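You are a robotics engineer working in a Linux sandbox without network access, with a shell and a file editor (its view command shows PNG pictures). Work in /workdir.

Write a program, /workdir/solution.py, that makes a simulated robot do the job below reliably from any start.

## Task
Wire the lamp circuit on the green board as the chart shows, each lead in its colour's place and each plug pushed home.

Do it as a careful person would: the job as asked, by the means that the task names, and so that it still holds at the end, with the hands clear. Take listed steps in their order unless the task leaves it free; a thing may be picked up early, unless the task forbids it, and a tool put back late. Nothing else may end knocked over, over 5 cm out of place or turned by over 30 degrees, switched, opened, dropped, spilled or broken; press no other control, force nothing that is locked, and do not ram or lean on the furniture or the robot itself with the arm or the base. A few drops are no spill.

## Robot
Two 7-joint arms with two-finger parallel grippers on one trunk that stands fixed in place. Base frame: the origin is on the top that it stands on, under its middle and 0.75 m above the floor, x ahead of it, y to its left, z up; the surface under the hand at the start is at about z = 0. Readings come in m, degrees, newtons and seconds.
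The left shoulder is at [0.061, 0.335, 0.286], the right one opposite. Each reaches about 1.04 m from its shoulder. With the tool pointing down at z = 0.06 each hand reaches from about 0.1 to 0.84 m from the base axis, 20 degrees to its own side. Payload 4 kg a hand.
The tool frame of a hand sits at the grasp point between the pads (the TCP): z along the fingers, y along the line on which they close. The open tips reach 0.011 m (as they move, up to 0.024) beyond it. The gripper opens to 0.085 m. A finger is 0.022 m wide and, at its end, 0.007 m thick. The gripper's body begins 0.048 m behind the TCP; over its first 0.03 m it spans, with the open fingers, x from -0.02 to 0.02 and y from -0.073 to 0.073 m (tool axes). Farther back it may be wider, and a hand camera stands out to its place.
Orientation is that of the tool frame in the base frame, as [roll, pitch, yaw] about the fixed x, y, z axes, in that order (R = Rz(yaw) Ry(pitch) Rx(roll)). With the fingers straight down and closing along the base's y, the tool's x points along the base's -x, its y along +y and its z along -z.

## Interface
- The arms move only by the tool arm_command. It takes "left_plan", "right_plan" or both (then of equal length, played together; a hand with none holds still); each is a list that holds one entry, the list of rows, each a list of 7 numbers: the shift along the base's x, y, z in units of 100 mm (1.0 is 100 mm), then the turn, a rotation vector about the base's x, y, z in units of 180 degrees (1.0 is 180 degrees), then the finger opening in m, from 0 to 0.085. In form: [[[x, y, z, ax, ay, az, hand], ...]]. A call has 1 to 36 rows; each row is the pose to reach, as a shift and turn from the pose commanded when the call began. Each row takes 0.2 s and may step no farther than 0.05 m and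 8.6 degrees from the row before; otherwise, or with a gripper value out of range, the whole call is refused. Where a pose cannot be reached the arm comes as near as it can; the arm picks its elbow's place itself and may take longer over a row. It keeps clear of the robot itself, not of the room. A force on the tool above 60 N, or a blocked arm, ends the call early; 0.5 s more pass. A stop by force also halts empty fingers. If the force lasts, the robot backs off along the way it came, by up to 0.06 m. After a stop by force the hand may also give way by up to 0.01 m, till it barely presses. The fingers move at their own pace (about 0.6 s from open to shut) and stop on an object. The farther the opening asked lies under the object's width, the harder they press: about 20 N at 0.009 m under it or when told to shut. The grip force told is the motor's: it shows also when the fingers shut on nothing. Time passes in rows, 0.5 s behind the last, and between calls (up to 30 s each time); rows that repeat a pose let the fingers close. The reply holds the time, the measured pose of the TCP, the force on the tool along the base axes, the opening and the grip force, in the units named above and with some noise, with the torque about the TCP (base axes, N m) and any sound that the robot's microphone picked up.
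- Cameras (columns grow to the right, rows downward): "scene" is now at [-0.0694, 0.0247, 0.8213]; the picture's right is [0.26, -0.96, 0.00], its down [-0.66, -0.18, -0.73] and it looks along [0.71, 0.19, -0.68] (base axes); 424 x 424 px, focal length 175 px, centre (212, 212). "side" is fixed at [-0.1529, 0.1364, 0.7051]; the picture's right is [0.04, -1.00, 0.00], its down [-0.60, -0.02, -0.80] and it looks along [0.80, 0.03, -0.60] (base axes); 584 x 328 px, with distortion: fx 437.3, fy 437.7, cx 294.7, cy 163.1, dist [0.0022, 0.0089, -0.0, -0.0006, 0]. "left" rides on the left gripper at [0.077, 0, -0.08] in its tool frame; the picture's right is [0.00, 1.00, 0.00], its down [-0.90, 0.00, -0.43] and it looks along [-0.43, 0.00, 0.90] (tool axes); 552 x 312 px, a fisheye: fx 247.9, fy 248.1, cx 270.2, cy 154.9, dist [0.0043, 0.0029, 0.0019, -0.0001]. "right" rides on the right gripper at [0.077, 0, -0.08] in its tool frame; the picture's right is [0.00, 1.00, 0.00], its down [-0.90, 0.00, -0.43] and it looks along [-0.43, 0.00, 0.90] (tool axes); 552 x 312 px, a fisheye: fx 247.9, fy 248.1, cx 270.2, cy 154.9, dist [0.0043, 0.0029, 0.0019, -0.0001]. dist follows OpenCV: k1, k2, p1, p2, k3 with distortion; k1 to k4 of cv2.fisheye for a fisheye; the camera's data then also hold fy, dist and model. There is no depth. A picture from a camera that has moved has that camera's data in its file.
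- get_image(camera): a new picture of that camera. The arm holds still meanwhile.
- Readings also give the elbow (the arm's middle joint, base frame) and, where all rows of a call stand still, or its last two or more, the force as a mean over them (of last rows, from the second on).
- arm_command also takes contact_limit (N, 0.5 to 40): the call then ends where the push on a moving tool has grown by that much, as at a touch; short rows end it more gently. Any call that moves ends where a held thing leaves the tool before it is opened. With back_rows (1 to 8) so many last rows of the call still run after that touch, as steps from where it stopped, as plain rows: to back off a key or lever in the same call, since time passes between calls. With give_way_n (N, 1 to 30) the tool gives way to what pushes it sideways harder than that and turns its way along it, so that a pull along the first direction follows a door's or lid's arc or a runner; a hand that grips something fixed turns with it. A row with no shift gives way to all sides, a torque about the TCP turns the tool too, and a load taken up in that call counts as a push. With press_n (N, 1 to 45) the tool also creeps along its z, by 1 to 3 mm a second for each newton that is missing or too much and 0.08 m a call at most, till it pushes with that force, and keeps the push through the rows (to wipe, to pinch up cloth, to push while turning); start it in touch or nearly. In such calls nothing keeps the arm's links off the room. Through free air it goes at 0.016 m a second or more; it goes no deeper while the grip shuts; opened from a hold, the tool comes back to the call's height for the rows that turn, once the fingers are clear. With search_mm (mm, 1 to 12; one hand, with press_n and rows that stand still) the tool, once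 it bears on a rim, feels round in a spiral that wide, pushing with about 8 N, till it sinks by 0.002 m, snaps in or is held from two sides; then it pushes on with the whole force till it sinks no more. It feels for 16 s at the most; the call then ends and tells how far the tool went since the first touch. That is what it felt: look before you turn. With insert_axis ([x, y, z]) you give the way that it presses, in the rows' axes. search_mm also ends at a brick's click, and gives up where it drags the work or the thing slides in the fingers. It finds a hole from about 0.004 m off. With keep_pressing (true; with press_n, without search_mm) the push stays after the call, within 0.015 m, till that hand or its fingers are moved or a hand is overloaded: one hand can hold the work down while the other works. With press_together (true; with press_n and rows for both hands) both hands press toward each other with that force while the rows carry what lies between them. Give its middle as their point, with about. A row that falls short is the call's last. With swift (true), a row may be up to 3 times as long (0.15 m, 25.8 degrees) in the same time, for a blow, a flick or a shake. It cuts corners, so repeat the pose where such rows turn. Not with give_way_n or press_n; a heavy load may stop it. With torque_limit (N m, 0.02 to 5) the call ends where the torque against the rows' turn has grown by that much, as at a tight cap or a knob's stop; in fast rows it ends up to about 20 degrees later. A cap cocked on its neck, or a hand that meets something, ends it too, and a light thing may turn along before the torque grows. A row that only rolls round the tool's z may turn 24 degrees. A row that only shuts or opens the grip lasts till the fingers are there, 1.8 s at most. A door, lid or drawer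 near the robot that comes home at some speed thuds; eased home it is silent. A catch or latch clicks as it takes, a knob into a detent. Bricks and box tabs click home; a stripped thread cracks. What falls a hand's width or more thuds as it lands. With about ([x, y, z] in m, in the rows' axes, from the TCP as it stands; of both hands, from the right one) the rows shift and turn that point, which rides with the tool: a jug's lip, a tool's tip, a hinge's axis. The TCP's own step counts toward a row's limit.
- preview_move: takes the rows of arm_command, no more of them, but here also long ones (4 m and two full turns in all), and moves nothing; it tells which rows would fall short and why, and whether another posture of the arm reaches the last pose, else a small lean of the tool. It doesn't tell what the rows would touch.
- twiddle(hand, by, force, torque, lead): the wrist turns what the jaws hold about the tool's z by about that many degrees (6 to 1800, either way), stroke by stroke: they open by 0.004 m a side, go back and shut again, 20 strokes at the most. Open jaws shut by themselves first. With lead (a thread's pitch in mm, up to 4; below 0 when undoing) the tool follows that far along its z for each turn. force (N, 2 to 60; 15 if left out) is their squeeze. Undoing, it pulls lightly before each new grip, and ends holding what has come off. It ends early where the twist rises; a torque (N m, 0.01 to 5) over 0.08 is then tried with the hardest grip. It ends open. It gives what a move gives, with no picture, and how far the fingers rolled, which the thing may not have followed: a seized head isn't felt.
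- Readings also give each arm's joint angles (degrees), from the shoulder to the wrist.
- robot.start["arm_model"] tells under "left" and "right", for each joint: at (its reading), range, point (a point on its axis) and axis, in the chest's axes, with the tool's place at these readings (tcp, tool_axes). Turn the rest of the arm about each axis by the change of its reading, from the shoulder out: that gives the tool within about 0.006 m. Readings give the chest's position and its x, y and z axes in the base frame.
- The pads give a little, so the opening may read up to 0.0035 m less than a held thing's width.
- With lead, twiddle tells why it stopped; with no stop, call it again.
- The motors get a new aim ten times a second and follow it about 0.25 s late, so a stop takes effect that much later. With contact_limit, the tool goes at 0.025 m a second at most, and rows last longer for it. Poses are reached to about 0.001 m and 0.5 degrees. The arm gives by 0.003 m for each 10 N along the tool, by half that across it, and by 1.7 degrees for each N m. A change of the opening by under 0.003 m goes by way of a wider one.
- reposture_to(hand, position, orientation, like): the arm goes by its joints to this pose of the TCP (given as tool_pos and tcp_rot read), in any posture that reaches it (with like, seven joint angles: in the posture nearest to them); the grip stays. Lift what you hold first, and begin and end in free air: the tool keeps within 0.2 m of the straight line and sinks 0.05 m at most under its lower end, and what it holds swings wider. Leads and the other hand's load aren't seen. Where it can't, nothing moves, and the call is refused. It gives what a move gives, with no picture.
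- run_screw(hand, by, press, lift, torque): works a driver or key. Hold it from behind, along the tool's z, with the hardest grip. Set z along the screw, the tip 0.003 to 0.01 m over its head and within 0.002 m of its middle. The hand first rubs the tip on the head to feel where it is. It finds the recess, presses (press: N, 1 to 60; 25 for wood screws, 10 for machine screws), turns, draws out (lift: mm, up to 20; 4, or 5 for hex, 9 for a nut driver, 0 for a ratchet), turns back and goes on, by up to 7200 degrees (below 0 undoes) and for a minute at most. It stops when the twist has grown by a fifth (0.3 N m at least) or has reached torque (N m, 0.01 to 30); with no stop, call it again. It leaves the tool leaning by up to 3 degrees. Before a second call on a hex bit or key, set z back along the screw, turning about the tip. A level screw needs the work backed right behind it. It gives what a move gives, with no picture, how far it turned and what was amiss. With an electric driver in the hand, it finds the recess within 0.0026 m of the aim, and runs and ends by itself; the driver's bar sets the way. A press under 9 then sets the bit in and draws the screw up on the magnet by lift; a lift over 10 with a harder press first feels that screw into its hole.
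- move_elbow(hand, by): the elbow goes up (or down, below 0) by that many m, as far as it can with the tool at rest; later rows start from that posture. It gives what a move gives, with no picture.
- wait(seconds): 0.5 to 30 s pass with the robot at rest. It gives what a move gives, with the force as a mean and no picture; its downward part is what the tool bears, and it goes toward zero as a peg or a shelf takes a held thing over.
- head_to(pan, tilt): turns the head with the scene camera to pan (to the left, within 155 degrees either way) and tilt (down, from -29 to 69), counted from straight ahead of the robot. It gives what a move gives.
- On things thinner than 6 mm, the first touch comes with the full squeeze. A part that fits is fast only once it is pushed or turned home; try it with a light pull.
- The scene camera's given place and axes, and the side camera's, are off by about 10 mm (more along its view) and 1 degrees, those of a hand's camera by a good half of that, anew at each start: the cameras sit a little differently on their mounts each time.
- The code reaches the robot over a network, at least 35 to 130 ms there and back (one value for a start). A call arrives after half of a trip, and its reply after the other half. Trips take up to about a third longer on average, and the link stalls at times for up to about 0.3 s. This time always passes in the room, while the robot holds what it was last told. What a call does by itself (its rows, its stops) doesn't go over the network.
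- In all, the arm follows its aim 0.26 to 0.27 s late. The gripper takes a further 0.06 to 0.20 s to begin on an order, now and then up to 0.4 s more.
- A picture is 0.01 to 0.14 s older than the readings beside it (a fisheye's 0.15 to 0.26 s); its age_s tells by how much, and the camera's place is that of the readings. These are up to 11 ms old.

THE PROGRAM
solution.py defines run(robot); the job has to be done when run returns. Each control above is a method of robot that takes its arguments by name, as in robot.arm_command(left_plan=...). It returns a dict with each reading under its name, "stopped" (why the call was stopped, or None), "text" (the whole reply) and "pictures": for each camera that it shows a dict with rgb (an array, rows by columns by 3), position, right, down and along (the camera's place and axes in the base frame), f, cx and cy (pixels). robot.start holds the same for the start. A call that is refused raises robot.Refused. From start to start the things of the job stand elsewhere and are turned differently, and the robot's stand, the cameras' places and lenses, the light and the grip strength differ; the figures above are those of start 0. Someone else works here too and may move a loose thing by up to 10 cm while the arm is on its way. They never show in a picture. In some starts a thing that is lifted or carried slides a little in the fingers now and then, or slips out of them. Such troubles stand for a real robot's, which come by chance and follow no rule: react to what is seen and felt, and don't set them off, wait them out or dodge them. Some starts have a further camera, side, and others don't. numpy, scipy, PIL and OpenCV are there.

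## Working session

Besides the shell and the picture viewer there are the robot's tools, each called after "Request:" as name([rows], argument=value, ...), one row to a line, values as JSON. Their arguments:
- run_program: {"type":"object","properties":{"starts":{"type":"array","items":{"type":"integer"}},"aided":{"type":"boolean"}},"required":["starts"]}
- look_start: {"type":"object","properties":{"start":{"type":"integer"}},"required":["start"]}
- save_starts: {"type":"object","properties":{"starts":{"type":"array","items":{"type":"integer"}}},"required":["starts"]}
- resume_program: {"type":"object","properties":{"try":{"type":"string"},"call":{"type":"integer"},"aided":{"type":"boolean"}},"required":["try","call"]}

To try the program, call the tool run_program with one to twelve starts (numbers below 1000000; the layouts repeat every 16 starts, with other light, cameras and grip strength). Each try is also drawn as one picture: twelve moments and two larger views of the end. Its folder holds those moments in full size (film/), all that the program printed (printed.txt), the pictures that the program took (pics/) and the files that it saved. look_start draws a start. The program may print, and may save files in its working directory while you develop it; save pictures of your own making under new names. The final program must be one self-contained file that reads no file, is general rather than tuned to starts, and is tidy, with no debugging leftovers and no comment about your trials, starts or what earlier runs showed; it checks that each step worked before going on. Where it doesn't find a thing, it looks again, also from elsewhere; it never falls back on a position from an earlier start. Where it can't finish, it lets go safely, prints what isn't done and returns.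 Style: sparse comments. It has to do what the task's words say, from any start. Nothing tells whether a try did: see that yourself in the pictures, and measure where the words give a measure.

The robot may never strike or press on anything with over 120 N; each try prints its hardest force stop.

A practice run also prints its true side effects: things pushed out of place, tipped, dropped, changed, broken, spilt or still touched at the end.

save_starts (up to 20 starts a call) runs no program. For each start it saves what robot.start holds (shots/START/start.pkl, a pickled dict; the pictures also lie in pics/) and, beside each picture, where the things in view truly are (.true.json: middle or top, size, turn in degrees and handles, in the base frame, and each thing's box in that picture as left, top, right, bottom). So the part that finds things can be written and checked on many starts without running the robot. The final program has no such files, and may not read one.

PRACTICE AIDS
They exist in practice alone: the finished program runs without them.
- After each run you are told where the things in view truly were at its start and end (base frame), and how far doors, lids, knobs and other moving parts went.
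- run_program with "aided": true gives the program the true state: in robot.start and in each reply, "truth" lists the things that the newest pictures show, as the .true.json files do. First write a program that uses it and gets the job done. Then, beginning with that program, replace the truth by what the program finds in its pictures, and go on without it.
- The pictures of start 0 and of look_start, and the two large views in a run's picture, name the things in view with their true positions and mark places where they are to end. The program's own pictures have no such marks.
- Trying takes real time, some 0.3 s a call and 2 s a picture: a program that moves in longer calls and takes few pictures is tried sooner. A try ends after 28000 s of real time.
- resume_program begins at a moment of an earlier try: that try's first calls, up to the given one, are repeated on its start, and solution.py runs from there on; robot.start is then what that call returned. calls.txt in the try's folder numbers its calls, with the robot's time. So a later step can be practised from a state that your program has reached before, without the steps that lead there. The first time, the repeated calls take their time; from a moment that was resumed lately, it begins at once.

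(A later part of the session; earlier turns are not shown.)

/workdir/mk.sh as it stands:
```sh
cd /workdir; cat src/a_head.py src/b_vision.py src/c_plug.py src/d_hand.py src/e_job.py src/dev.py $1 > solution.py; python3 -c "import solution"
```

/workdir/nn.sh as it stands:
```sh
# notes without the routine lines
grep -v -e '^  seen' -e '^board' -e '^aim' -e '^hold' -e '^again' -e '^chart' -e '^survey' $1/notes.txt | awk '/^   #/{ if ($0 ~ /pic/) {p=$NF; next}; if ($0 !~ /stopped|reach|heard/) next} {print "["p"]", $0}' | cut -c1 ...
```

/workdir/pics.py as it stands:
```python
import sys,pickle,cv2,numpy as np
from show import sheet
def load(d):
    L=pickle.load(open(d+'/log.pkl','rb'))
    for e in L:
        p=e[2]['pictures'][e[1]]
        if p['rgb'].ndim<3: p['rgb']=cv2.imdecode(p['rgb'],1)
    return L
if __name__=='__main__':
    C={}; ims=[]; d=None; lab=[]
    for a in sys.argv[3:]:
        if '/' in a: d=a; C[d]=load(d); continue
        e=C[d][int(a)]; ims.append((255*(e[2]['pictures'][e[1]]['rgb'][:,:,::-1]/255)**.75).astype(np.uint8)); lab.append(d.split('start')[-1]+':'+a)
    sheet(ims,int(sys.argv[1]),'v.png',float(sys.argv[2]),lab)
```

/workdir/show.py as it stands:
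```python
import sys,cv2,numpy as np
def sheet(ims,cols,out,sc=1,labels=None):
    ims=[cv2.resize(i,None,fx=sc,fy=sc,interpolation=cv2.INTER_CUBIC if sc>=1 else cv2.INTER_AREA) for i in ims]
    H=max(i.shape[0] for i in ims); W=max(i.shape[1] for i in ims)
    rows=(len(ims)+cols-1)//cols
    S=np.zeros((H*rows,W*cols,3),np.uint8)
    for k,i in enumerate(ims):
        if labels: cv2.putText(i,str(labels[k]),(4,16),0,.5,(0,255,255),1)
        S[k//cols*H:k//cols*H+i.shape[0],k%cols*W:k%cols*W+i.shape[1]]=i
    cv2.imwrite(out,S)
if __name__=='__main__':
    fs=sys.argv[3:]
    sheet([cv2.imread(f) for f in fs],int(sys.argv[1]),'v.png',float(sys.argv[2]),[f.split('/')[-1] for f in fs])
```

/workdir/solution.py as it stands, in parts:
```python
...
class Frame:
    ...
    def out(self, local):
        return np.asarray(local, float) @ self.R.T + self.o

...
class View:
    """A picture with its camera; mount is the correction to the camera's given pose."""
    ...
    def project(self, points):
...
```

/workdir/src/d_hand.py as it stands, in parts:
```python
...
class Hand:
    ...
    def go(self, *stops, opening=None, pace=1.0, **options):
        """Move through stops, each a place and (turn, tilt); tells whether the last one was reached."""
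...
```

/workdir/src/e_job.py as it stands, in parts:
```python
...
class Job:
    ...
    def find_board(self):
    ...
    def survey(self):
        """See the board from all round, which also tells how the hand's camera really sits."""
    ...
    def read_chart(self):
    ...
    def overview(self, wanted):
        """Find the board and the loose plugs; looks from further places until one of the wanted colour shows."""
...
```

View /workdir/v.png

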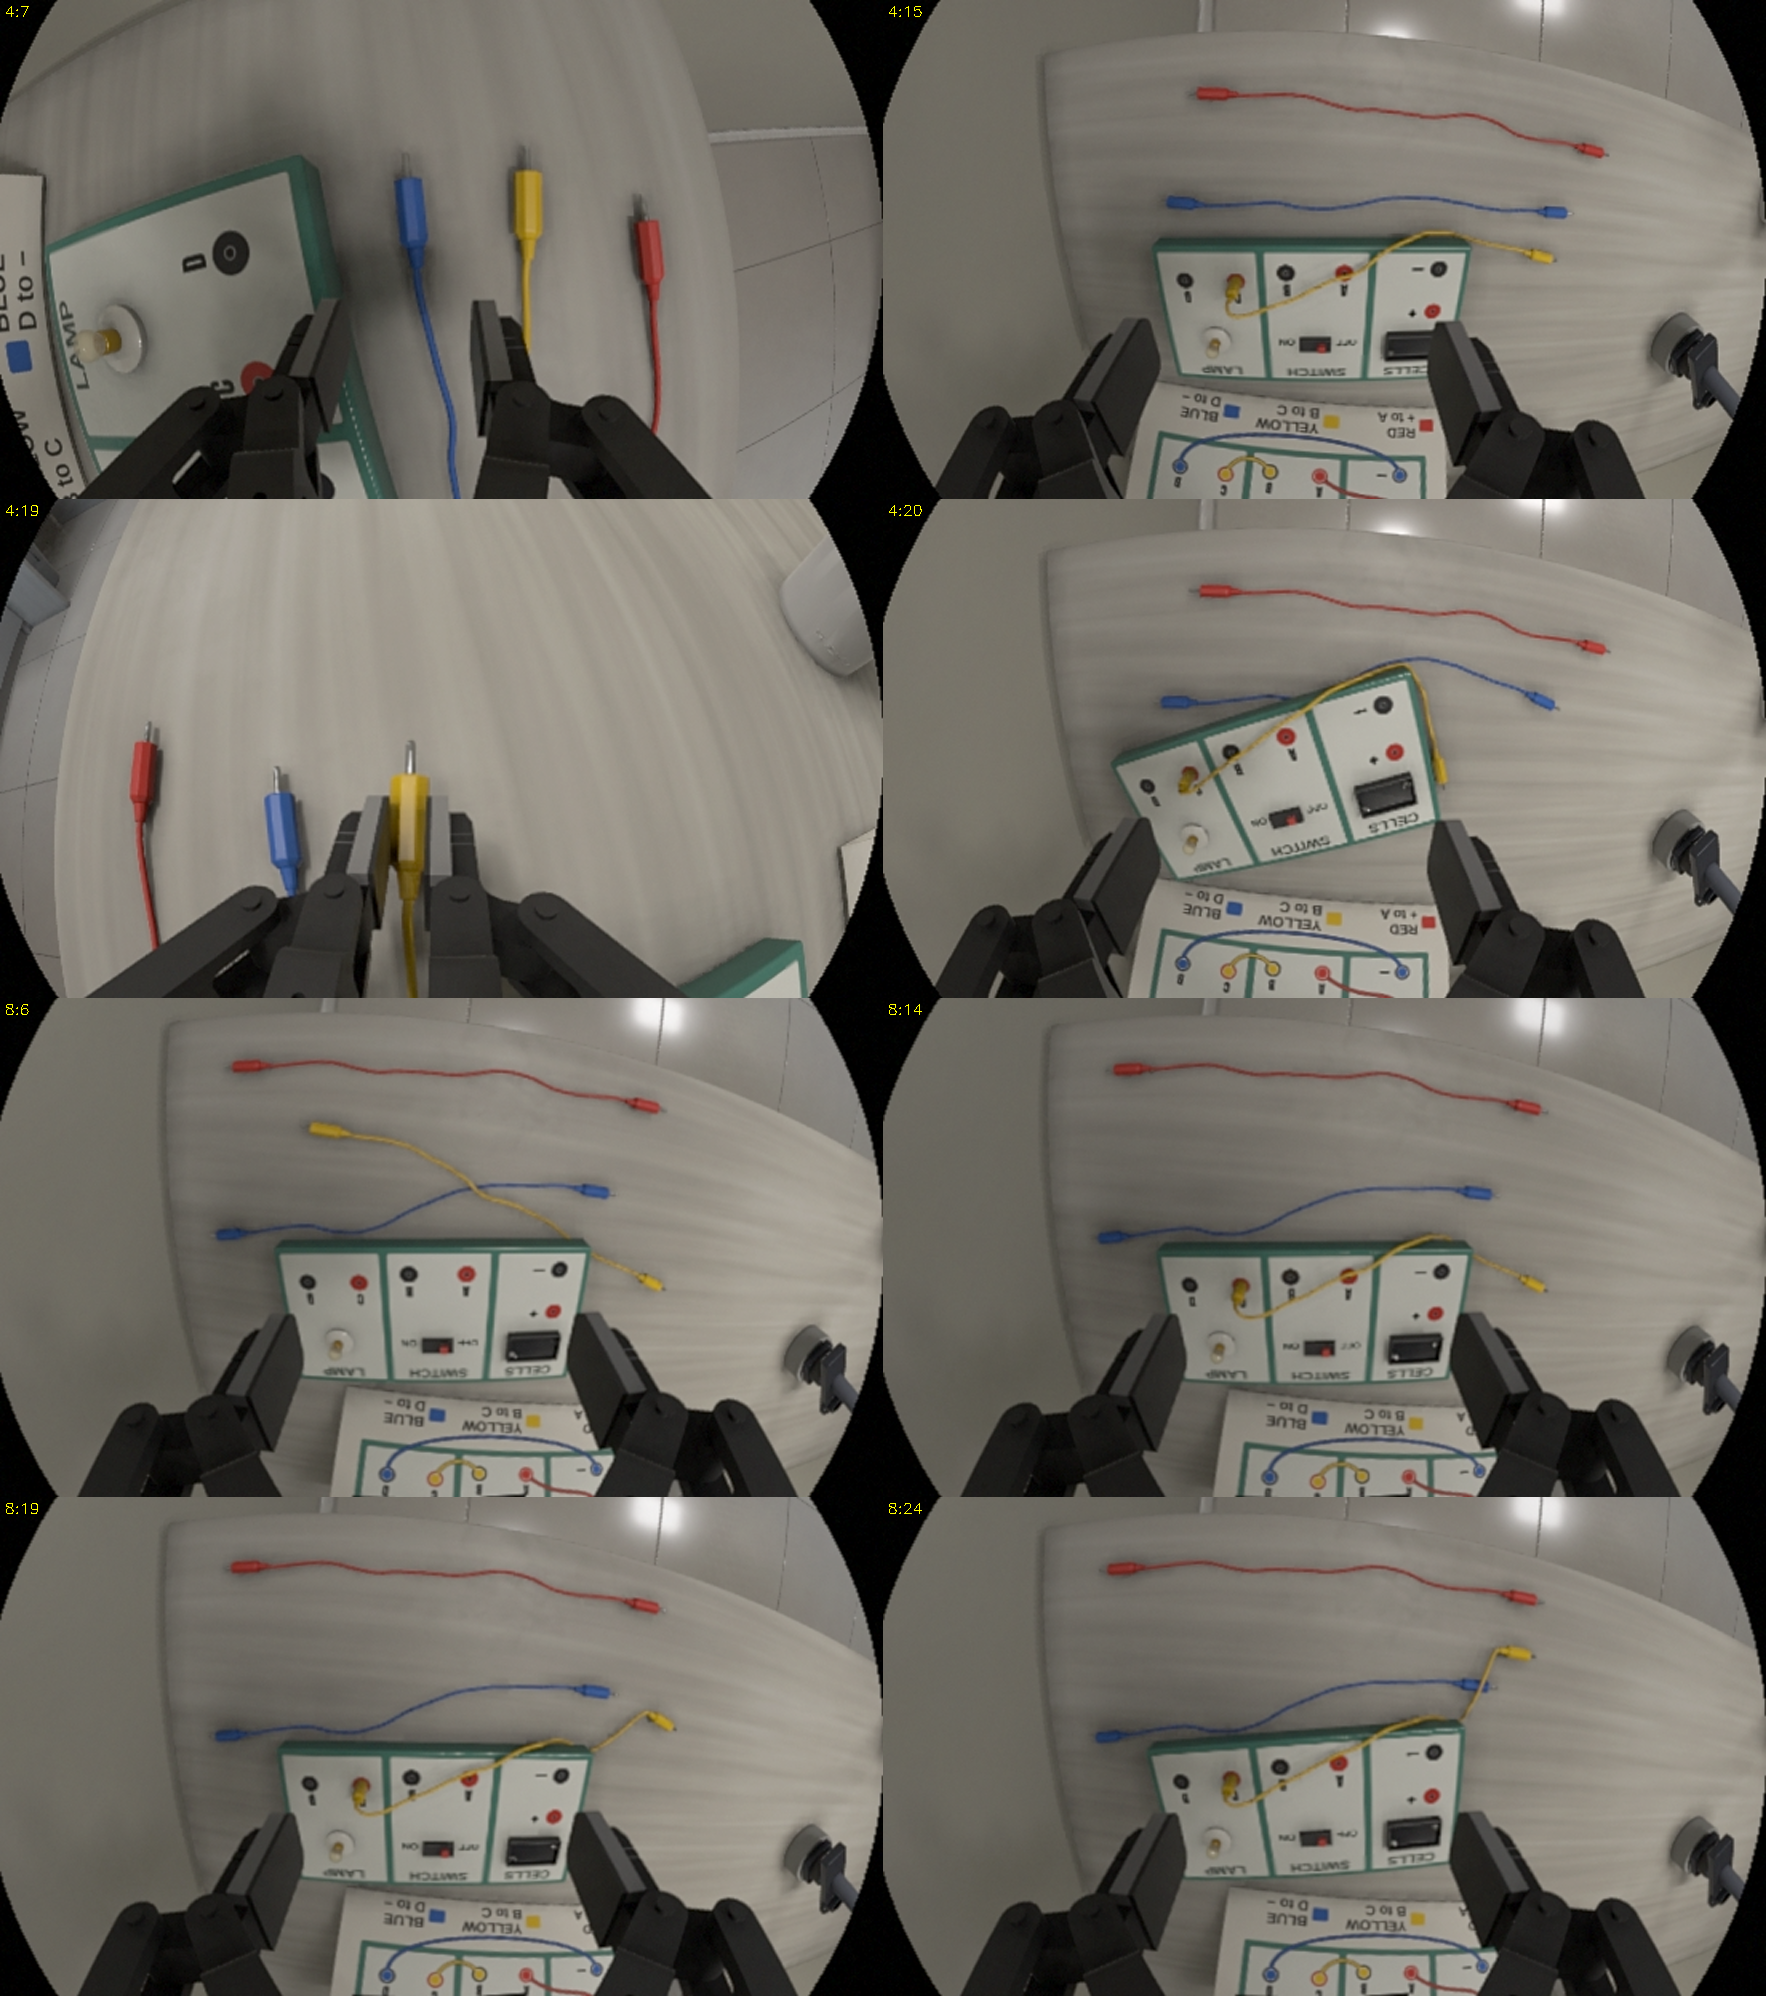

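```bash
cd /workdir; cat > zoom.py <<'E'
import sys
from solution import *
from pics import load
from show import sheet
from builtins import print
# zoom.py x y z half runs/.. idx ...
P=np.array(list(map(float,sys.argv[1:4]))); h=int(sys.argv[4])
C={}; ims=[]; lab=[]
for a in sys.argv[5:]:
    if '/' in a: d=a; C[d]=load(d); continue
    n,cam,r,s=C[d][int(a)]
    v=View(r['pictures'][cam],s['mount'])
    b=Frame(*s['board'])
    im=(255*(v.rgb[:,:,::-1]/255)**.6).astype(np.uint8)
    im=cv2.copyMakeBorder(im,200,200,200,200,cv2.BORDER_CONSTANT)
    x,y=np.clip(v.project(b.out(P)).astype(int)+200,h,[950-h,710-h])
    ims.append(cv2.resize(im[y-h:y+h,x-h:x+h],(440,440),interpolation=cv2.INTER_CUBIC)); lab.append(d.split('start')[-1]+':'+a)
sheet(ims,4,'v.png',1,lab)
E
python3 zoom.py -0.17 -0.09 -0.025 50 runs/010_start8 1 2 3 5 6 14 15 20 25 32 runs/010_start4 2 3 4 5 15 16; grep survey runs/010_start[48]/notes.txt | cut -c1-400
```

```text
runs/010_start4/notes.txt:survey [0.4882 0.3963 0.032 ] 47.6306 [ 0.0091  0.0002  0.001  -0.0096 -0.0089 -0.0018] 0.9333 [(array([-0.07, -0.18,  0.  ]), np.float64(0.97)), (array([ 0.21, -0.02,  0.  ]), np.float64(0.93)), (array([0.03, 0.09, 0.  ]), np.float64(0.86)), (array([-0.14,  0.05,  0.  ]), np.float64(0.96))] 
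runs/010_start8/notes.txt:survey [0.5352 0.4645 0.032 ] 51.5357 [-0.0008  0.0031 -0.0029  0.0097  0.0041  0.0025] 0.9154 [(array([-0.04, -0.09,  0.  ]), np.float64(0.93)), (array([ 0.12, -0.  ,  0.  ]), np.float64(0.91)), (array([0.03, 0.01, 0.  ]), np.float64(0.85)), (array([-0.07,  0.05,  0.  ]), np.float64(0.97))] 
```

View /workdir/v.png

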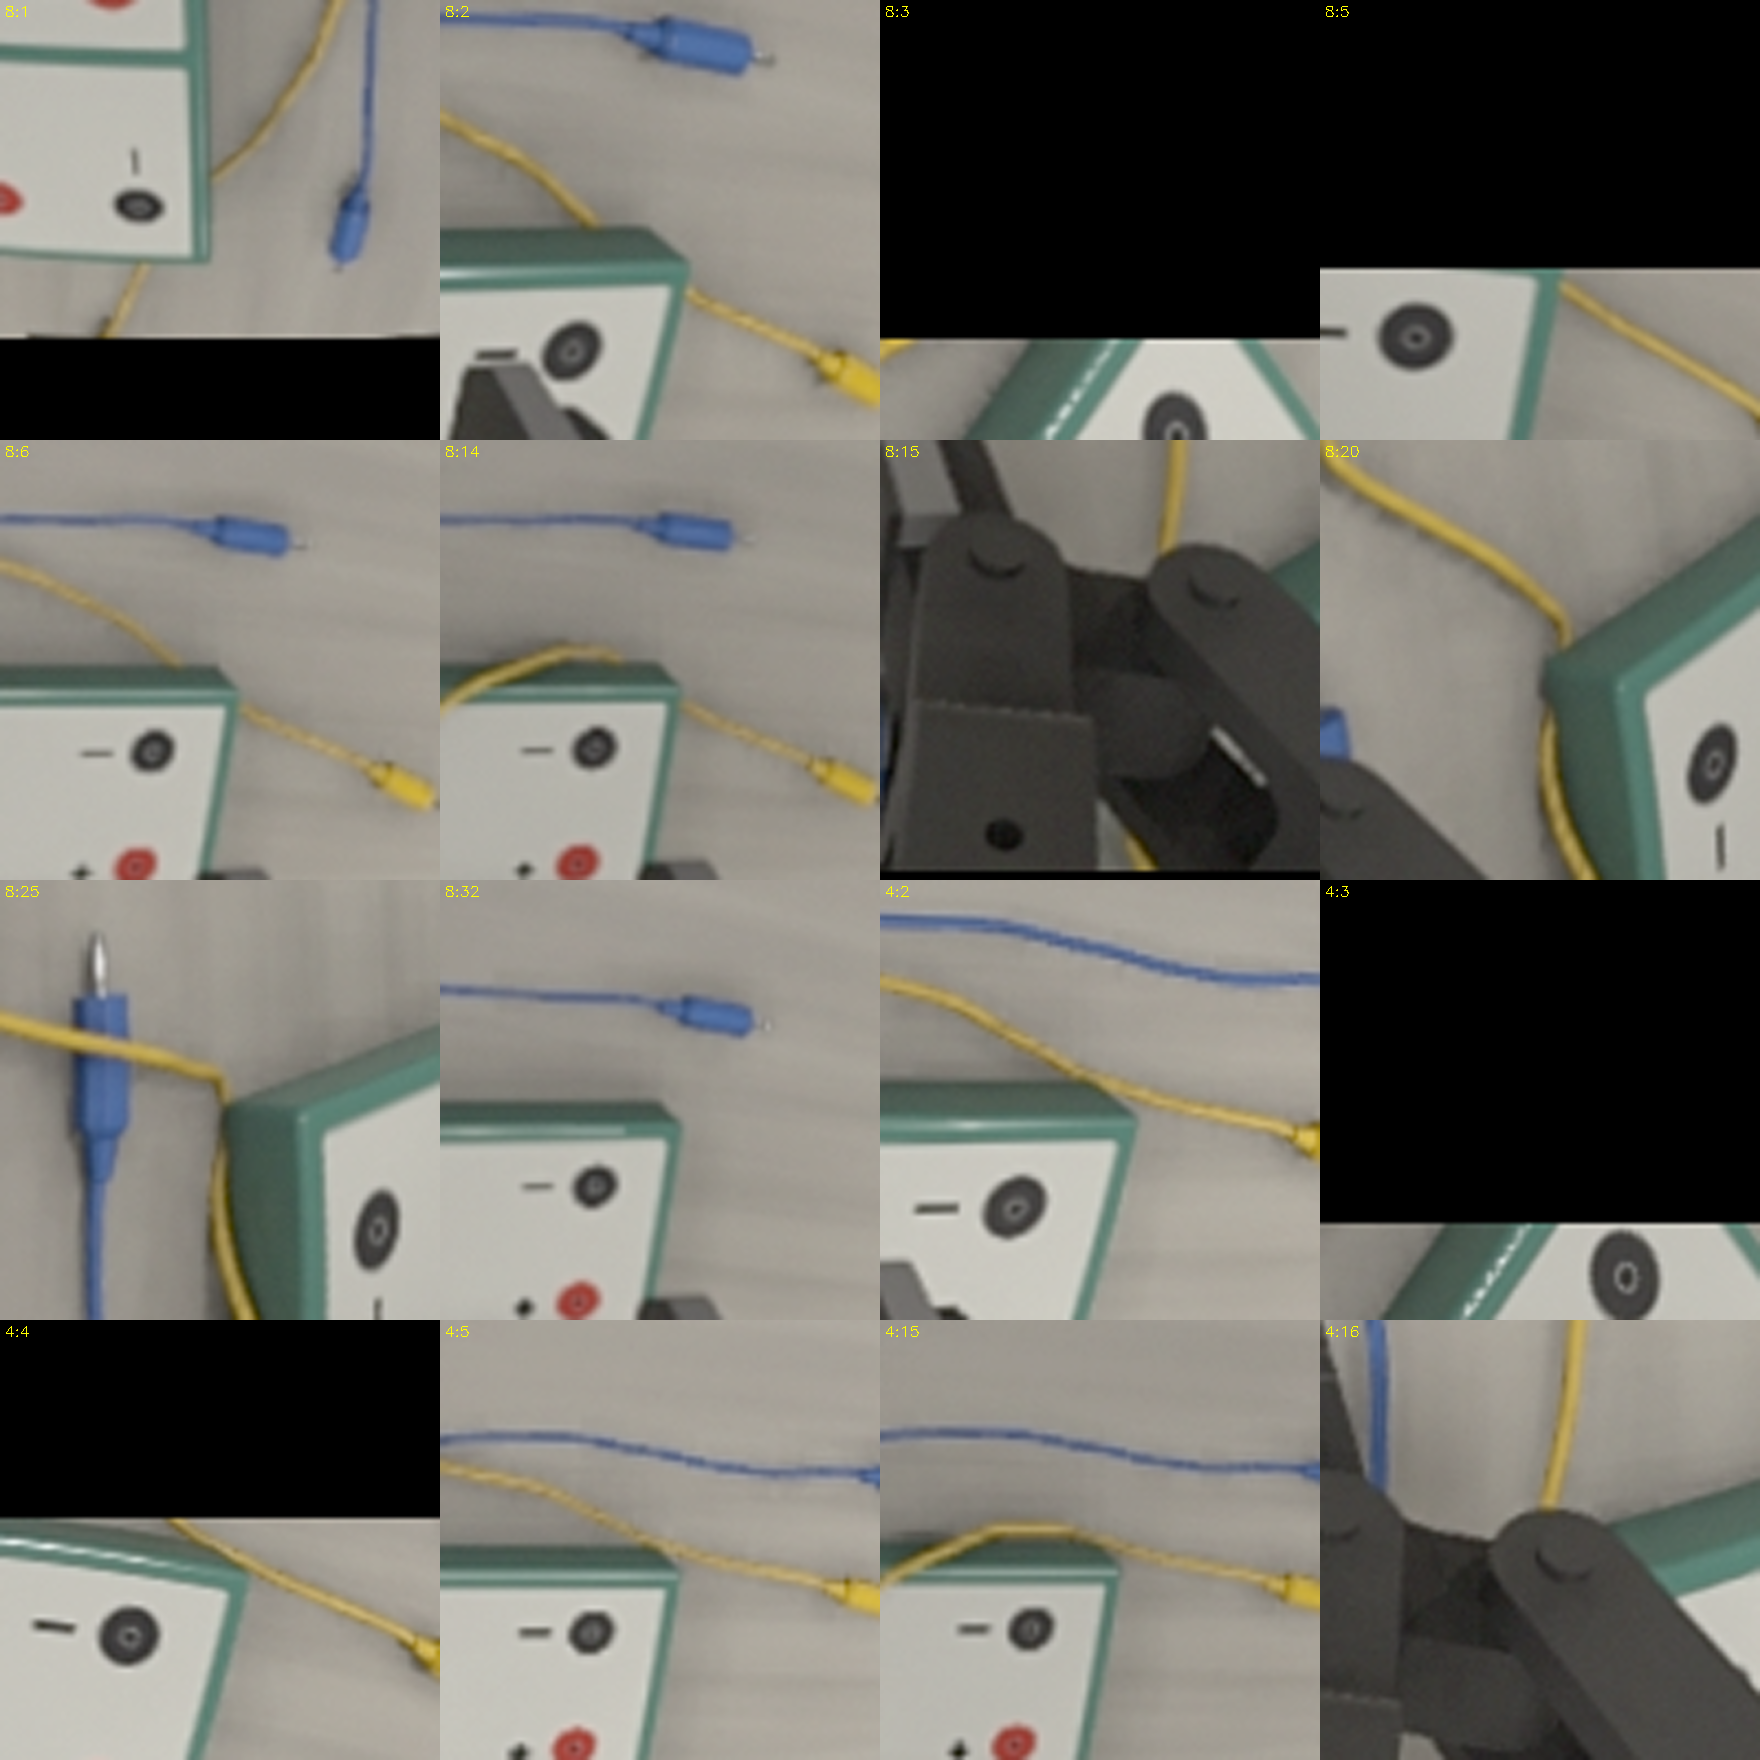

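```bash
cd /workdir; cat > exp2.py <<'E'
def _w(self):
    Hand(self.robot, "right").go((np.array([0.36, -0.33, 0.3]), (180, 0)))
    self.find_board(); self.survey(); self.read_chart(); self.overview('red')
Job.work=_w
E
sh mk.sh exp2.py; sh nn.sh runs/010_start2 200 | tail -62 | cut -c1-150; sh nn.sh runs/010_start5 200 | tail -42 | cut -c1-150
```

```text
[53] grasp (0.0, array([0.7796, 0.4542, 0.0249]), (27.090808219656367, 50.0), 0.03) False 
[58]    #191 363.0 arm_ l {'contact_limit': 3.5} [0.6791, 0.5035, 0.076] [-80 -40   0] F [0.9, 0.3, -0.6] w 0.0127 26.4 q [ 4 64  5 56 36 72 64] stopp
[58] poke (0, 0) [ 0.19  0.86 -1.2 ] [ 0.9  0.3 -0.6] [([0.482, 0.334, 0.045], 0), ([0.677, 0.52, 0.065], 1)]
[58] poke (0, 0) [ 0.05  0.99 -2.5 ] [-0.24  1.8   2.17] [([0.482, 0.334, 0.045], 0), ([0.677, 0.52, 0.065], 1)]
[58]    #193 368.9 arm_ l {'contact_limit': 15} [0.6801, 0.5032, 0.0638] [-80 -40   0] F [-4.45, -0.08, 13.3] w 0.0127 27.3 q [ 4 66  5 55 37 72 63]  
[58] pressed [-4.45 -0.08 13.3 ] snap 
[58] front [0.9545 0.8796 0.7637] 
[59] stands A 0.67 1.0 [-0.1  0.   1.5] [([0.448, 0.373, 0.045], 0), ([0.555, 0.402, 0.045], 0)]
[59] stands D 0.0 0.02 [ 0. -0. 14.] [([0.482, 0.334, 0.045], 0), ([0.677, 0.521, 0.045], 0)]
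[59] stands B 0.75 0.83 [ 0.2 -0.1 -1. ] [([0.6, 0.442, 0.045], 0), ([0.634, 0.484, 0.045], 0)]
[59] stands C 0.0 0.0 [ 0.  0. 14.] [([0.6, 0.442, 0.045], 0), ([0.634, 0.484, 0.045], 0)]
[59] stands - 0.82 0.85 [-0.1  0.  -0.1] [([0.482, 0.334, 0.045], 0), ([0.677, 0.521, 0.045], 0)]
[59] stands + 0.51 1.0 [ 0.1 -0.   2.2] [([0.448, 0.373, 0.045], 0), ([0.555, 0.402, 0.045], 0)]
[60] stands D 0.84 0.7 [-0.2 -0.   0.3] [([0.482, 0.334, 0.045], 0), ([0.677, 0.521, 0.045], 0)]
[60] stands C 0.72 0.87 [-0.2 -0.1  1.2] [([0.6, 0.442, 0.045], 0), ([0.634, 0.484, 0.045], 0)]
[60] stands + 0.62 1.0 [0.  0.  1.6] [([0.448, 0.373, 0.045], 0), ([0.555, 0.402, 0.045], 0)]
[61] stands + 0.37 0.74 [ 0.  -0.   1.6] [([0.448, 0.373, 0.045], 0), ([0.555, 0.402, 0.045], 0)]
[62] stands + 0.56 0.84 [-0.  -0.1  1.6] [([0.448, 0.373, 0.045], 0), ([0.555, 0.402, 0.045], 0)]
[63] stands + 0.61 0.95 [-0.  -0.1  3.6] [([0.448, 0.373, 0.045], 0), ([0.555, 0.402, 0.045], 0)]
[64] stands + 0.57 0.82 [0.  0.1 1.4] [([0.448, 0.373, 0.045], 0), ([0.555, 0.402, 0.045], 0)]
[64] == push + 
[65] stands + 0.67 0.95 [-0.1 -0.   1.8] [([0.448, 0.373, 0.045], 0), ([0.555, 0.402, 0.045], 0)]
[65] neck width 0.0067 
[65]    #222 421.8 arm_ l {'contact_limit': 22} [0.4455, 0.3664, 0.0901] [-120  -42    0] F [-2.7, 0.0, 1.3] w 0.0067 26.9 q [ 28  36   2 131  78  42 
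[65] pressed [-2.7  0.   1.3]  
[65] corner 0.033 
[65] !! Trying again: no plug could be pushed home in socket +.
[65] == push + 
[66] stands + 0.67 0.95 [-0.1 -0.   1.9] [([0.448, 0.373, 0.045], 1), ([0.555, 0.402, 0.045], 0)]
[66] neck width 0.0069 
[66]    #230 436.0 arm_ l {'contact_limit': 22} [0.4442, 0.3664, 0.0899] [-120  -42    0] F [-1.1, -0.7, 0.7] w 0.0069 26.2 q [ 28  36   1 131  79  42
[66] pressed [-1.1 -0.7  0.7]  
[66] corner 0.0329 
[66] !! Trying again: no plug could be pushed home in socket +.
[66] == push + 
[67] stands + 0.67 0.95 [-0.1 -0.   1.8] [([0.448, 0.373, 0.045], 1), ([0.555, 0.402, 0.045], 0)]
[67] neck width 0.0067 
[67]    #238 450.4 arm_ l {'contact_limit': 22} [0.4441, 0.3659, 0.0896] [-120  -42    0] F [-1.3, -0.7, 1.1] w 0.0067 26.6 q [ 28  36   1 131  79  42
[67] pressed [-1.3 -0.7  1.1]  
[67] corner 0.0326 
[67] !! Trying again: no plug could be pushed home in socket +.
[67] == push + 
[68] stands + 0.67 0.95 [-0.1 -0.   1.8] [([0.448, 0.373, 0.045], 1), ([0.555, 0.402, 0.045], 0)]
[68] neck width 0.0068 
[68]    #246 464.5 arm_ l {'contact_limit': 22} [0.4448, 0.3662, 0.0893] [-120  -43    0] F [-1.9, -0.3, 0.6] w 0.0068 27.1 q [ 28  36   1 131  79  43
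[68] pressed [-1.9 -0.3  0.6]  
[68] corner 0.0323 
[68] !! Trying again: no plug could be pushed home in socket +.
[68] == push + 
[69] stands + 0.67 0.95 [-0.1  0.   1.8] [([0.448, 0.373, 0.045], 1), ([0.555, 0.402, 0.045], 0)]
[69] neck width 0.0072 
[69]    #254 478.9 arm_ l {'contact_limit': 22} [0.4442, 0.3669, 0.0879] [-120  -42    0] F [0.1, 0.1, 0.8] w 0.0072 26.8 q [ 28  36   1 131  79  42  
[69] pressed [0.1 0.1 0.8]  
[69] corner 0.031 
[70] stands B 0.81 0.91 [-0.  -0.  -1.5] [([0.6, 0.442, 0.045], 0), ([0.634, 0.484, 0.045], 0)]
[70] stands A 0.67 0.97 [-0.1  0.   1.5] [([0.448, 0.373, 0.045], 0), ([0.555, 0.402, 0.045], 0)]
[70] stands D 0.0 0.0 [ 0.  0. 14.] [([0.482, 0.334, 0.045], 0), ([0.677, 0.521, 0.045], 0)]
[70] stands C 0.0 0.0 [ 0.  0. 14.] [([0.6, 0.442, 0.045], 0), ([0.634, 0.484, 0.045], 0)]
[70] stands - 0.81 0.87 [-0.1  0.1  0.1] [([0.482, 0.334, 0.045], 0), ([0.677, 0.521, 0.045], 0)]
[71] stands D 0.83 0.76 [-0.1  0.   0.4] [([0.482, 0.334, 0.045], 0), ([0.677, 0.521, 0.045], 0)]
[71] stands C 0.71 0.89 [-0.1 -0.1  1.1] [([0.6, 0.442, 0.045], 0), ([0.634, 0.484, 0.045], 0)]
[72] !! All six plugs are home.
[54] stands + 0.64 1.0 [ 0.  -0.   1.1] [([0.354, 0.272, 0.045], 0), ([0.456, 0.315, 0.045], 0)]
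[54] stands C 0.83 0.98 [-0.1  0.   0.4] [([0.496, 0.359, 0.045], 0), ([0.524, 0.405, 0.045], 0)]
[54] stands D 0.83 0.74 [0.2 0.1 0.6] [([0.393, 0.237, 0.045], 0), ([0.562, 0.448, 0.045], 0)]
[55] stands + 0.47 0.55 [0.  0.  2.4] [([0.354, 0.272, 0.045], 0), ([0.456, 0.315, 0.045], 0)]
[56] stands + 0.57 0.82 [ 0.  -0.   1.2] [([0.354, 0.272, 0.045], 0), ([0.456, 0.315, 0.045], 0)]
[57] stands + 0.65 0.71 [-0.1 -0.1  6.3] [([0.354, 0.272, 0.045], 0), ([0.456, 0.315, 0.045], 0)]
[58] stands + 0.52 0.82 [ 0.  -0.   0.3] [([0.354, 0.272, 0.045], 0), ([0.456, 0.315, 0.045], 0)]
[58] == push + 
[59] stands + 0.67 0.95 [-0.1 -0.   1.2] [([0.354, 0.272, 0.045], 0), ([0.456, 0.315, 0.045], 0)]
[59] neck width 0.0071 
[59]    #193 363.7 arm_ l {'contact_limit': 22} [0.3511, 0.264, 0.0888] [-110  -42    0] F [-1.2, -0.7, 0.2] w 0.0068 21.1 q [ 34  40 -22 126  56  62 
[59] pressed [-1.2 -0.7  0.2]  
[59] corner 0.0318 
[59] !! Trying again: no plug could be pushed home in socket +.
[59] == push + 
[60] stands + 0.67 0.97 [-0.  -0.   1.3] [([0.354, 0.272, 0.045], 0), ([0.456, 0.315, 0.045], 0)]
[60] neck width 0.0069 
[60]    #201 377.4 arm_ l {'contact_limit': 22} [0.351, 0.2645, 0.0897] [-110  -42    0] F [-0.7, -0.3, -0.3] w 0.0069 20.5 q [ 35  40 -21 126  56  62
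[60] pressed [-0.7 -0.3 -0.3]  
[60] corner 0.0323 
[60] !! Trying again: no plug could be pushed home in socket +.
[60] == push + 
[61] stands + 0.67 0.97 [ 0.  -0.1  1.4] [([0.354, 0.272, 0.045], 0), ([0.456, 0.315, 0.045], 0)]
[61] neck width 0.0071 
[61]    #209 391.1 arm_ l {'contact_limit': 22} [0.3509, 0.2649, 0.0891] [-109  -42    0] F [-0.4, -0.2, 0.3] w 0.0071 20.9 q [ 35  40 -21 126  56  62
[61] pressed [-0.4 -0.2  0.3]  
[61] corner 0.0321 
[61] !! Trying again: no plug could be pushed home in socket +.
[61] == push + 
[62] stands + 0.67 0.95 [ 0.1 -0.1  1. ] [([0.354, 0.272, 0.045], 0), ([0.456, 0.315, 0.045], 0)]
[62] neck width 0.0071 
[62]    #217 404.6 arm_ l {'contact_limit': 22} [0.351, 0.2641, 0.0886] [-110  -42    0] F [-0.2, 0.1, 0.7] w 0.0071 20.8 q [ 35  40 -20 126  56  62  
[62] pressed [-0.2  0.1  0.7]  
[62] corner 0.0315 
[63] stands - 0.82 0.89 [-0.2  0.   0.6] [([0.393, 0.237, 0.045], 0), ([0.562, 0.448, 0.045], 0)]
[63] stands B 0.75 0.96 [-0.   0.  -0.2] [([0.496, 0.359, 0.045], 0), ([0.524, 0.405, 0.045], 0)]
[63] stands D 0.0 0.0 [ 0.  0. 14.] [([0.393, 0.237, 0.045], 0), ([0.562, 0.448, 0.045], 0)]
[63] stands A 0.74 0.95 [-0.   0.   1.1] [([0.354, 0.272, 0.045], 0), ([0.456, 0.315, 0.045], 0)]
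[63] stands C 0.11 0.39 [-0.1  0.  -1.5] [([0.496, 0.359, 0.045], 0), ([0.524, 0.405, 0.045], 0)]
[64] stands D 0.83 0.76 [-0.1 -0.   0.9] [([0.393, 0.237, 0.045], 0), ([0.562, 0.448, 0.045], 0)]
[64] stands C 0.84 1.0 [-0. -0. -0.] [([0.496, 0.359, 0.045], 0), ([0.524, 0.405, 0.045], 0)]
[65] !! All six plugs are home.
```

Request:
run_program(starts=[6,7,9,10,11,12,13,14,15], aided=true)

```text
start 6: the program ran to its end; ended at 42 s after 13 calls; force stops 0; side effects: none; picture: runs/011_start6/film.png
truly, at the start (base frame, m): red lead middle [0.663, 0.292, 0.003]; red plug middle [0.501, 0.155, 0.006], turned -85.0 degrees; red plug middle [0.826, 0.428, 0.006], turned -89.0 degrees; yellow lead middle [0.542, 0.215, 0.003]; yellow plug middle [0.389, 0.069, 0.006], turned -106.0 degrees; yellow plug middle [0.695, 0.362, 0.006], turned -112.0 degrees; blue lead middle [0.581, 0.294, 0.003]; blue plug middle [0.42, 0.156, 0.006], turned -134.0 degrees; blue plug middle [0.741, 0.433, 0.006], turned -72.0 degrees; slide switch middle [0.424, 0.39, 0.044], slid to 0.0 (shut 0.0, open 0.014); wiring chart middle [0.29, 0.612, 0.133], turned 56.0 degrees; circuit board middle [0.451, 0.377, 0.033], turned 41.0 degrees
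truly, at the end (base frame, m): red lead middle [0.663, 0.292, 0.003]; red plug middle [0.501, 0.155, 0.006], turned -85.0 degrees; red plug middle [0.826, 0.428, 0.006], turned -89.0 degrees; yellow lead middle [0.542, 0.215, 0.003]; yellow plug middle [0.389, 0.069, 0.006], turned -106.0 degrees; yellow plug middle [0.695, 0.362, 0.006], turned -112.0 degrees; blue lead middle [0.581, 0.294, 0.003]; blue plug middle [0.42, 0.156, 0.006], turned -134.0 degrees; blue plug middle [0.741, 0.433, 0.006], turned -72.0 degrees; slide switch middle [0.424, 0.39, 0.044], slid to 0.0 (shut 0.0, open 0.014); circuit board middle [0.451, 0.377, 0.033], turned 41.0 degrees
truly, parts that move: slide switch slides from 0 (shut) to 14 (open) mm: 0 at the start, 0 to 0 on the way, 0 at the end
Not done: no plug is home in +, -, A, B, C, D.

start 7: the program ran to its end; ended at 39 s after 13 calls; force stops 0; side effects: none; picture: runs/011_start7/film.png
truly, at the start (base frame, m): red lead middle [0.704, 0.313, 0.003]; red plug middle [0.556, 0.162, 0.006], turned -79.0 degrees; red plug middle [0.852, 0.465, 0.006], turned -83.0 degrees; yellow lead middle [0.643, 0.32, 0.003]; yellow plug middle [0.494, 0.17, 0.006], turned -104.0 degrees; yellow plug middle [0.792, 0.471, 0.006], turned -110.0 degrees; blue lead middle [0.563, 0.292, 0.003]; blue plug middle [0.408, 0.147, 0.006], turned -132.0 degrees; blue plug middle [0.718, 0.436, 0.006], turned -70.0 degrees; wiring chart middle [0.253, 0.556, 0.133], turned 48.0 degrees; slide switch middle [0.509, 0.46, 0.044], slid to 0.0 (shut 0.0, open 0.014); circuit board middle [0.537, 0.448, 0.033], turned 43.0 degrees
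truly, at the end (base frame, m): red lead middle [0.704, 0.313, 0.003]; red plug middle [0.556, 0.162, 0.006], turned -79.0 degrees; red plug middle [0.852, 0.465, 0.006], turned -83.0 degrees; yellow lead middle [0.643, 0.32, 0.003]; yellow plug middle [0.494, 0.17, 0.006], turned -104.0 degrees; yellow plug middle [0.792, 0.471, 0.006], turned -110.0 degrees; blue lead middle [0.563, 0.292, 0.003]; blue plug middle [0.408, 0.147, 0.006], turned -132.0 degrees; blue plug middle [0.718, 0.436, 0.006], turned -70.0 degrees; slide switch middle [0.509, 0.46, 0.044], slid to 0.0 (shut 0.0, open 0.014); circuit board middle [0.537, 0.448, 0.033], turned 43.0 degrees
truly, parts that move: slide switch slides from 0 (shut) to 14 (open) mm: 0 at the start, 0 to 0 on the way, 0 at the end
Not done: no plug is home in +, -, A, B, C, D.

start 9: the program ran to its end; ended at 42 s after 15 calls; force stops 0; side effects: none; picture: runs/011_start9/film.png
truly, at the start (base frame, m): red lead middle [0.668, 0.256, 0.003]; red plug middle [0.519, 0.105, 0.006], turned -79.0 degrees; red plug middle [0.816, 0.408, 0.006], turned -83.0 degrees; yellow lead middle [0.622, 0.288, 0.003]; yellow plug middle [0.481, 0.13, 0.006], turned -101.0 degrees; yellow plug middle [0.763, 0.446, 0.006], turned -107.0 degrees; blue lead middle [0.618, 0.376, 0.003]; blue plug middle [0.455, 0.24, 0.006], turned 21.0 degrees; blue plug middle [0.781, 0.511, 0.006], turned -73.0 degrees; slide switch middle [0.516, 0.486, 0.044], slid to 0.0 (shut 0.0, open 0.014); wiring chart middle [0.287, 0.555, 0.133], turned 42.0 degrees; circuit board middle [0.546, 0.478, 0.033], turned 51.0 degrees
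truly, at the end (base frame, m): red lead middle [0.668, 0.256, 0.003]; red plug middle [0.519, 0.105, 0.006], turned -79.0 degrees; red plug middle [0.816, 0.408, 0.006], turned -83.0 degrees; yellow lead middle [0.622, 0.288, 0.003]; yellow plug middle [0.481, 0.13, 0.006], turned -101.0 degrees; yellow plug middle [0.763, 0.446, 0.006], turned -107.0 degrees; blue lead middle [0.618, 0.376, 0.003]; blue plug middle [0.455, 0.24, 0.006], turned 21.0 degrees; blue plug middle [0.781, 0.511, 0.006], turned -73.0 degrees; slide switch middle [0.516, 0.486, 0.044], slid to 0.0 (shut 0.0, open 0.014); circuit board middle [0.546, 0.478, 0.033], turned 51.0 degrees
truly, parts that move: slide switch slides from 0 (shut) to 14 (open) mm: 0 at the start, 0 to 0 on the way, 0 at the end
Not done: no plug is home in +, -, A, B, C, D.

start 10: the program ran to its end; ended at 46 s after 15 calls; force stops 0; side effects: none; picture: runs/011_start10/film.png
truly, at the start (base frame, m): red lead middle [0.668, 0.233, 0.003]; red plug middle [0.524, 0.078, 0.006], turned -78.0 degrees; red plug middle [0.813, 0.389, 0.006], turned -82.0 degrees; yellow lead middle [0.642, 0.305, 0.003]; yellow plug middle [0.502, 0.146, 0.006], turned -101.0 degrees; yellow plug middle [0.782, 0.464, 0.006], turned -107.0 degrees; blue lead middle [0.599, 0.34, 0.003]; blue plug middle [0.461, 0.179, 0.006], turned -126.0 degrees; blue plug middle [0.736, 0.502, 0.006], turned -63.0 degrees; wiring chart middle [0.258, 0.574, 0.133], turned 57.0 degrees; circuit board middle [0.511, 0.42, 0.033], turned 48.0 degrees
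truly, at the end (base frame, m): red lead middle [0.668, 0.233, 0.003]; red plug middle [0.524, 0.078, 0.006], turned -78.0 degrees; red plug middle [0.813, 0.389, 0.006], turned -82.0 degrees; yellow lead middle [0.642, 0.305, 0.003]; yellow plug middle [0.502, 0.146, 0.006], turned -101.0 degrees; yellow plug middle [0.782, 0.464, 0.006], turned -107.0 degrees; blue lead middle [0.599, 0.34, 0.003]; blue plug middle [0.461, 0.179, 0.006], turned -126.0 degrees; blue plug middle [0.736, 0.502, 0.006], turned -63.0 degrees; slide switch middle [0.483, 0.43, 0.044], slid to 0.0 (shut 0.0, open 0.014); circuit board middle [0.511, 0.42, 0.033], turned 48.0 degrees
truly, parts that move: slide switch slides from 0 (shut) to 14 (open) mm: 0 at the start, 0 to 0 on the way, 0 at the end
Not done: no plug is home in +, -, A, B, C, D.

start 11: the program ran to its end; ended at 38 s after 13 calls; force stops 0; side effects: none; picture: runs/011_start11/film.png
truly, at the start (base frame, m): red lead middle [0.741, 0.348, 0.003]; red plug middle [0.579, 0.212, 0.006], turned 143.0 degrees; red plug middle [0.895, 0.491, 0.006], turned -66.0 degrees; yellow lead middle [0.683, 0.291, 0.003]; yellow plug middle [0.554, 0.124, 0.006], turned -90.0 degrees; yellow plug middle [0.81, 0.46, 0.006], turned -99.0 degrees; blue lead middle [0.646, 0.391, 0.003]; blue plug middle [0.519, 0.221, 0.006], turned -122.0 degrees; blue plug middle [0.772, 0.562, 0.006], turned -59.0 degrees; wiring chart middle [0.399, 0.598, 0.133], turned 45.0 degrees; slide switch middle [0.484, 0.431, 0.044], slid to 0.0 (shut 0.0, open 0.014); circuit board middle [0.512, 0.42, 0.033], turned 46.0 degrees
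truly, at the end (base frame, m): red lead middle [0.741, 0.348, 0.003]; red plug middle [0.579, 0.212, 0.006], turned 143.0 degrees; red plug middle [0.895, 0.491, 0.006], turned -66.0 degrees; yellow lead middle [0.683, 0.291, 0.003]; yellow plug middle [0.554, 0.124, 0.006], turned -90.0 degrees; yellow plug middle [0.81, 0.46, 0.006], turned -99.0 degrees; blue lead middle [0.646, 0.391, 0.003]; blue plug middle [0.519, 0.221, 0.006], turned -122.0 degrees; blue plug middle [0.772, 0.562, 0.006], turned -59.0 degrees; slide switch middle [0.484, 0.431, 0.044], slid to 0.0 (shut 0.0, open 0.014); circuit board middle [0.512, 0.42, 0.033], turned 46.0 degrees; wiring chart middle [0.399, 0.598, 0.133], turned 45.0 degrees
truly, parts that move: slide switch slides from 0 (shut) to 14 (open) mm: 0 at the start, 0 to 0 on the way, 0 at the end
Not done: no plug is home in +, -, A, B, C, D.

start 12: the program ran to its end; ended at 38 s after 13 calls; force stops 0; side effects: none; picture: runs/011_start12/film.png
truly, at the start (base frame, m): red lead middle [0.689, 0.262, 0.003]; red plug middle [0.543, 0.108, 0.006], turned -79.0 degrees; red plug middle [0.835, 0.415, 0.006], turned -82.0 degrees; yellow lead middle [0.614, 0.303, 0.003]; yellow plug middle [0.488, 0.133, 0.006], turned -96.0 degrees; yellow plug middle [0.741, 0.473, 0.006], turned -102.0 degrees; blue lead middle [0.472, 0.263, 0.003]; blue plug middle [0.317, 0.118, 0.006], turned -132.0 degrees; blue plug middle [0.627, 0.408, 0.006], turned -70.0 degrees; wiring chart middle [0.273, 0.572, 0.133], turned 53.0 degrees; slide switch middle [0.409, 0.415, 0.044], slid to 0.0 (shut 0.0, open 0.014); circuit board middle [0.437, 0.403, 0.033], turned 43.0 degrees
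truly, at the end (base frame, m): red lead middle [0.689, 0.262, 0.003]; red plug middle [0.543, 0.108, 0.006], turned -79.0 degrees; red plug middle [0.835, 0.415, 0.006], turned -82.0 degrees; yellow lead middle [0.614, 0.303, 0.003]; yellow plug middle [0.488, 0.133, 0.006], turned -96.0 degrees; yellow plug middle [0.741, 0.473, 0.006], turned -102.0 degrees; blue lead middle [0.472, 0.263, 0.003]; blue plug middle [0.317, 0.118, 0.006], turned -132.0 degrees; blue plug middle [0.627, 0.408, 0.006], turned -70.0 degrees; slide switch middle [0.409, 0.415, 0.044], slid to 0.0 (shut 0.0, open 0.014); circuit board middle [0.437, 0.403, 0.033], turned 43.0 degrees
truly, parts that move: slide switch slides from 0 (shut) to 14 (open) mm: 0 at the start, 0 to 0 on the way, 0 at the end
Not done: no plug is home in +, -, A, B, C, D.

start 13: the program ran to its end; ended at 35 s after 13 calls; force stops 0; side effects: none; picture: runs/011_start13/film.png
truly, at the start (base frame, m): red lead middle [0.58, 0.175, 0.003]; red plug middle [0.443, 0.013, 0.006], turned -64.0 degrees; red plug middle [0.718, 0.336, 0.006], turned -65.0 degrees; yellow lead middle [0.653, 0.2, 0.003]; yellow plug middle [0.516, 0.038, 0.006], turned -100.0 degrees; yellow plug middle [0.789, 0.362, 0.006], turned -105.0 degrees; blue lead middle [0.616, 0.249, 0.003]; blue plug middle [0.467, 0.098, 0.006], turned -130.0 degrees; blue plug middle [0.764, 0.401, 0.006], turned -67.0 degrees; wiring chart middle [0.348, 0.602, 0.133], turned 38.0 degrees; slide switch middle [0.509, 0.41, 0.044], slid to 0.0 (shut 0.0, open 0.014); circuit board middle [0.538, 0.403, 0.033], turned 54.0 degrees
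truly, at the end (base frame, m): red lead middle [0.58, 0.175, 0.003]; red plug middle [0.443, 0.013, 0.006], turned -64.0 degrees; red plug middle [0.718, 0.336, 0.006], turned -65.0 degrees; yellow lead middle [0.653, 0.2, 0.003]; yellow plug middle [0.516, 0.038, 0.006], turned -100.0 degrees; yellow plug middle [0.789, 0.362, 0.006], turned -105.0 degrees; blue lead middle [0.616, 0.249, 0.003]; blue plug middle [0.467, 0.098, 0.006], turned -130.0 degrees; blue plug middle [0.764, 0.401, 0.006], turned -67.0 degrees; slide switch middle [0.509, 0.41, 0.044], slid to 0.0 (shut 0.0, open 0.014); circuit board middle [0.538, 0.403, 0.033], turned 54.0 degrees
truly, parts that move: slide switch slides from 0 (shut) to 14 (open) mm: 0 at the start, 0 to 0 on the way, 0 at the end
Not done: no plug is home in +, -, A, B, C, D.

start 14: the program ran to its end; ended at 43 s after 15 calls; force stops 0; side effects: none; picture: runs/011_start14/film.png
truly, at the start (base frame, m): red lead middle [0.636, 0.228, 0.003]; red plug middle [0.465, 0.104, 0.006], turned -89.0 degrees; red plug middle [0.808, 0.352, 0.006], turned -93.0 degrees; yellow lead middle [0.641, 0.427, 0.003]; yellow plug middle [0.503, 0.278, 0.006], turned -65.0 degrees; yellow plug middle [0.765, 0.591, 0.006], turned -71.0 degrees; blue lead middle [0.544, 0.377, 0.003]; blue plug middle [0.376, 0.248, 0.006], turned 123.0 degrees; blue plug middle [0.713, 0.504, 0.007], turned -139.0 degrees; slide switch middle [0.485, 0.493, 0.044], slid to 0.0 (shut 0.0, open 0.014); circuit board middle [0.513, 0.481, 0.033], turned 44.0 degrees; wiring chart middle [0.297, 0.63, 0.133], turned 34.0 degrees
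truly, at the end (base frame, m): red lead middle [0.636, 0.228, 0.003]; red plug middle [0.465, 0.104, 0.006], turned -89.0 degrees; red plug middle [0.808, 0.352, 0.006], turned -93.0 degrees; yellow lead middle [0.641, 0.427, 0.003]; yellow plug middle [0.503, 0.278, 0.006], turned -65.0 degrees; yellow plug middle [0.765, 0.591, 0.006], turned -71.0 degrees; blue lead middle [0.544, 0.377, 0.003]; blue plug middle [0.376, 0.248, 0.006], turned 123.0 degrees; blue plug middle [0.713, 0.504, 0.007], turned -139.0 degrees; slide switch middle [0.485, 0.493, 0.044], slid to 0.0 (shut 0.0, open 0.014); circuit board middle [0.513, 0.481, 0.033], turned 44.0 degrees
truly, parts that move: slide switch slides from 0 (shut) to 14 (open) mm: 0 at the start, 0 to 0 on the way, 0 at the end
Not done: no plug is home in +, -, A, B, C, D.

start 15: the program ran to its end; ended at 38 s after 13 calls; force stops 0; side effects: none; picture: runs/011_start15/film.png
truly, at the start (base frame, m): red lead middle [0.576, 0.253, 0.004]; red plug middle [0.409, 0.123, 0.006], turned -116.0 degrees; red plug middle [0.742, 0.383, 0.006], turned 170.0 degrees; yellow lead middle [0.668, 0.34, 0.003]; yellow plug middle [0.525, 0.185, 0.006], turned -84.0 degrees; yellow plug middle [0.807, 0.499, 0.006], turned -109.0 degrees; blue lead middle [0.527, 0.341, 0.003]; blue plug middle [0.346, 0.231, 0.006], turned 87.0 degrees; blue plug middle [0.708, 0.451, 0.006], turned -80.0 degrees; wiring chart middle [0.384, 0.649, 0.133], turned 44.0 degrees; slide switch middle [0.46, 0.458, 0.044], slid to -0.0 (shut 0.0, open 0.014); circuit board middle [0.487, 0.444, 0.033], turned 41.0 degrees
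truly, at the end (base frame, m): red lead middle [0.576, 0.253, 0.004]; red plug middle [0.409, 0.123, 0.006], turned -116.0 degrees; red plug middle [0.742, 0.383, 0.006], turned 170.0 degrees; yellow lead middle [0.668, 0.34, 0.003]; yellow plug middle [0.525, 0.185, 0.006], turned -84.0 degrees; yellow plug middle [0.807, 0.499, 0.006], turned -109.0 degrees; blue lead middle [0.527, 0.341, 0.003]; blue plug middle [0.346, 0.231, 0.006], turned 87.0 degrees; blue plug middle [0.708, 0.451, 0.006], turned -80.0 degrees; circuit board middle [0.487, 0.444, 0.033], turned 41.0 degrees; wiring chart middle [0.384, 0.649, 0.133], turned 44.0 degrees
truly, parts that move: slide switch slides from 0 (shut) to 14 (open) mm: -0 at the start, -0 to -0 on the way, -0 at the end
Not done: no plug is home in +, -, A, B, C, D.
```

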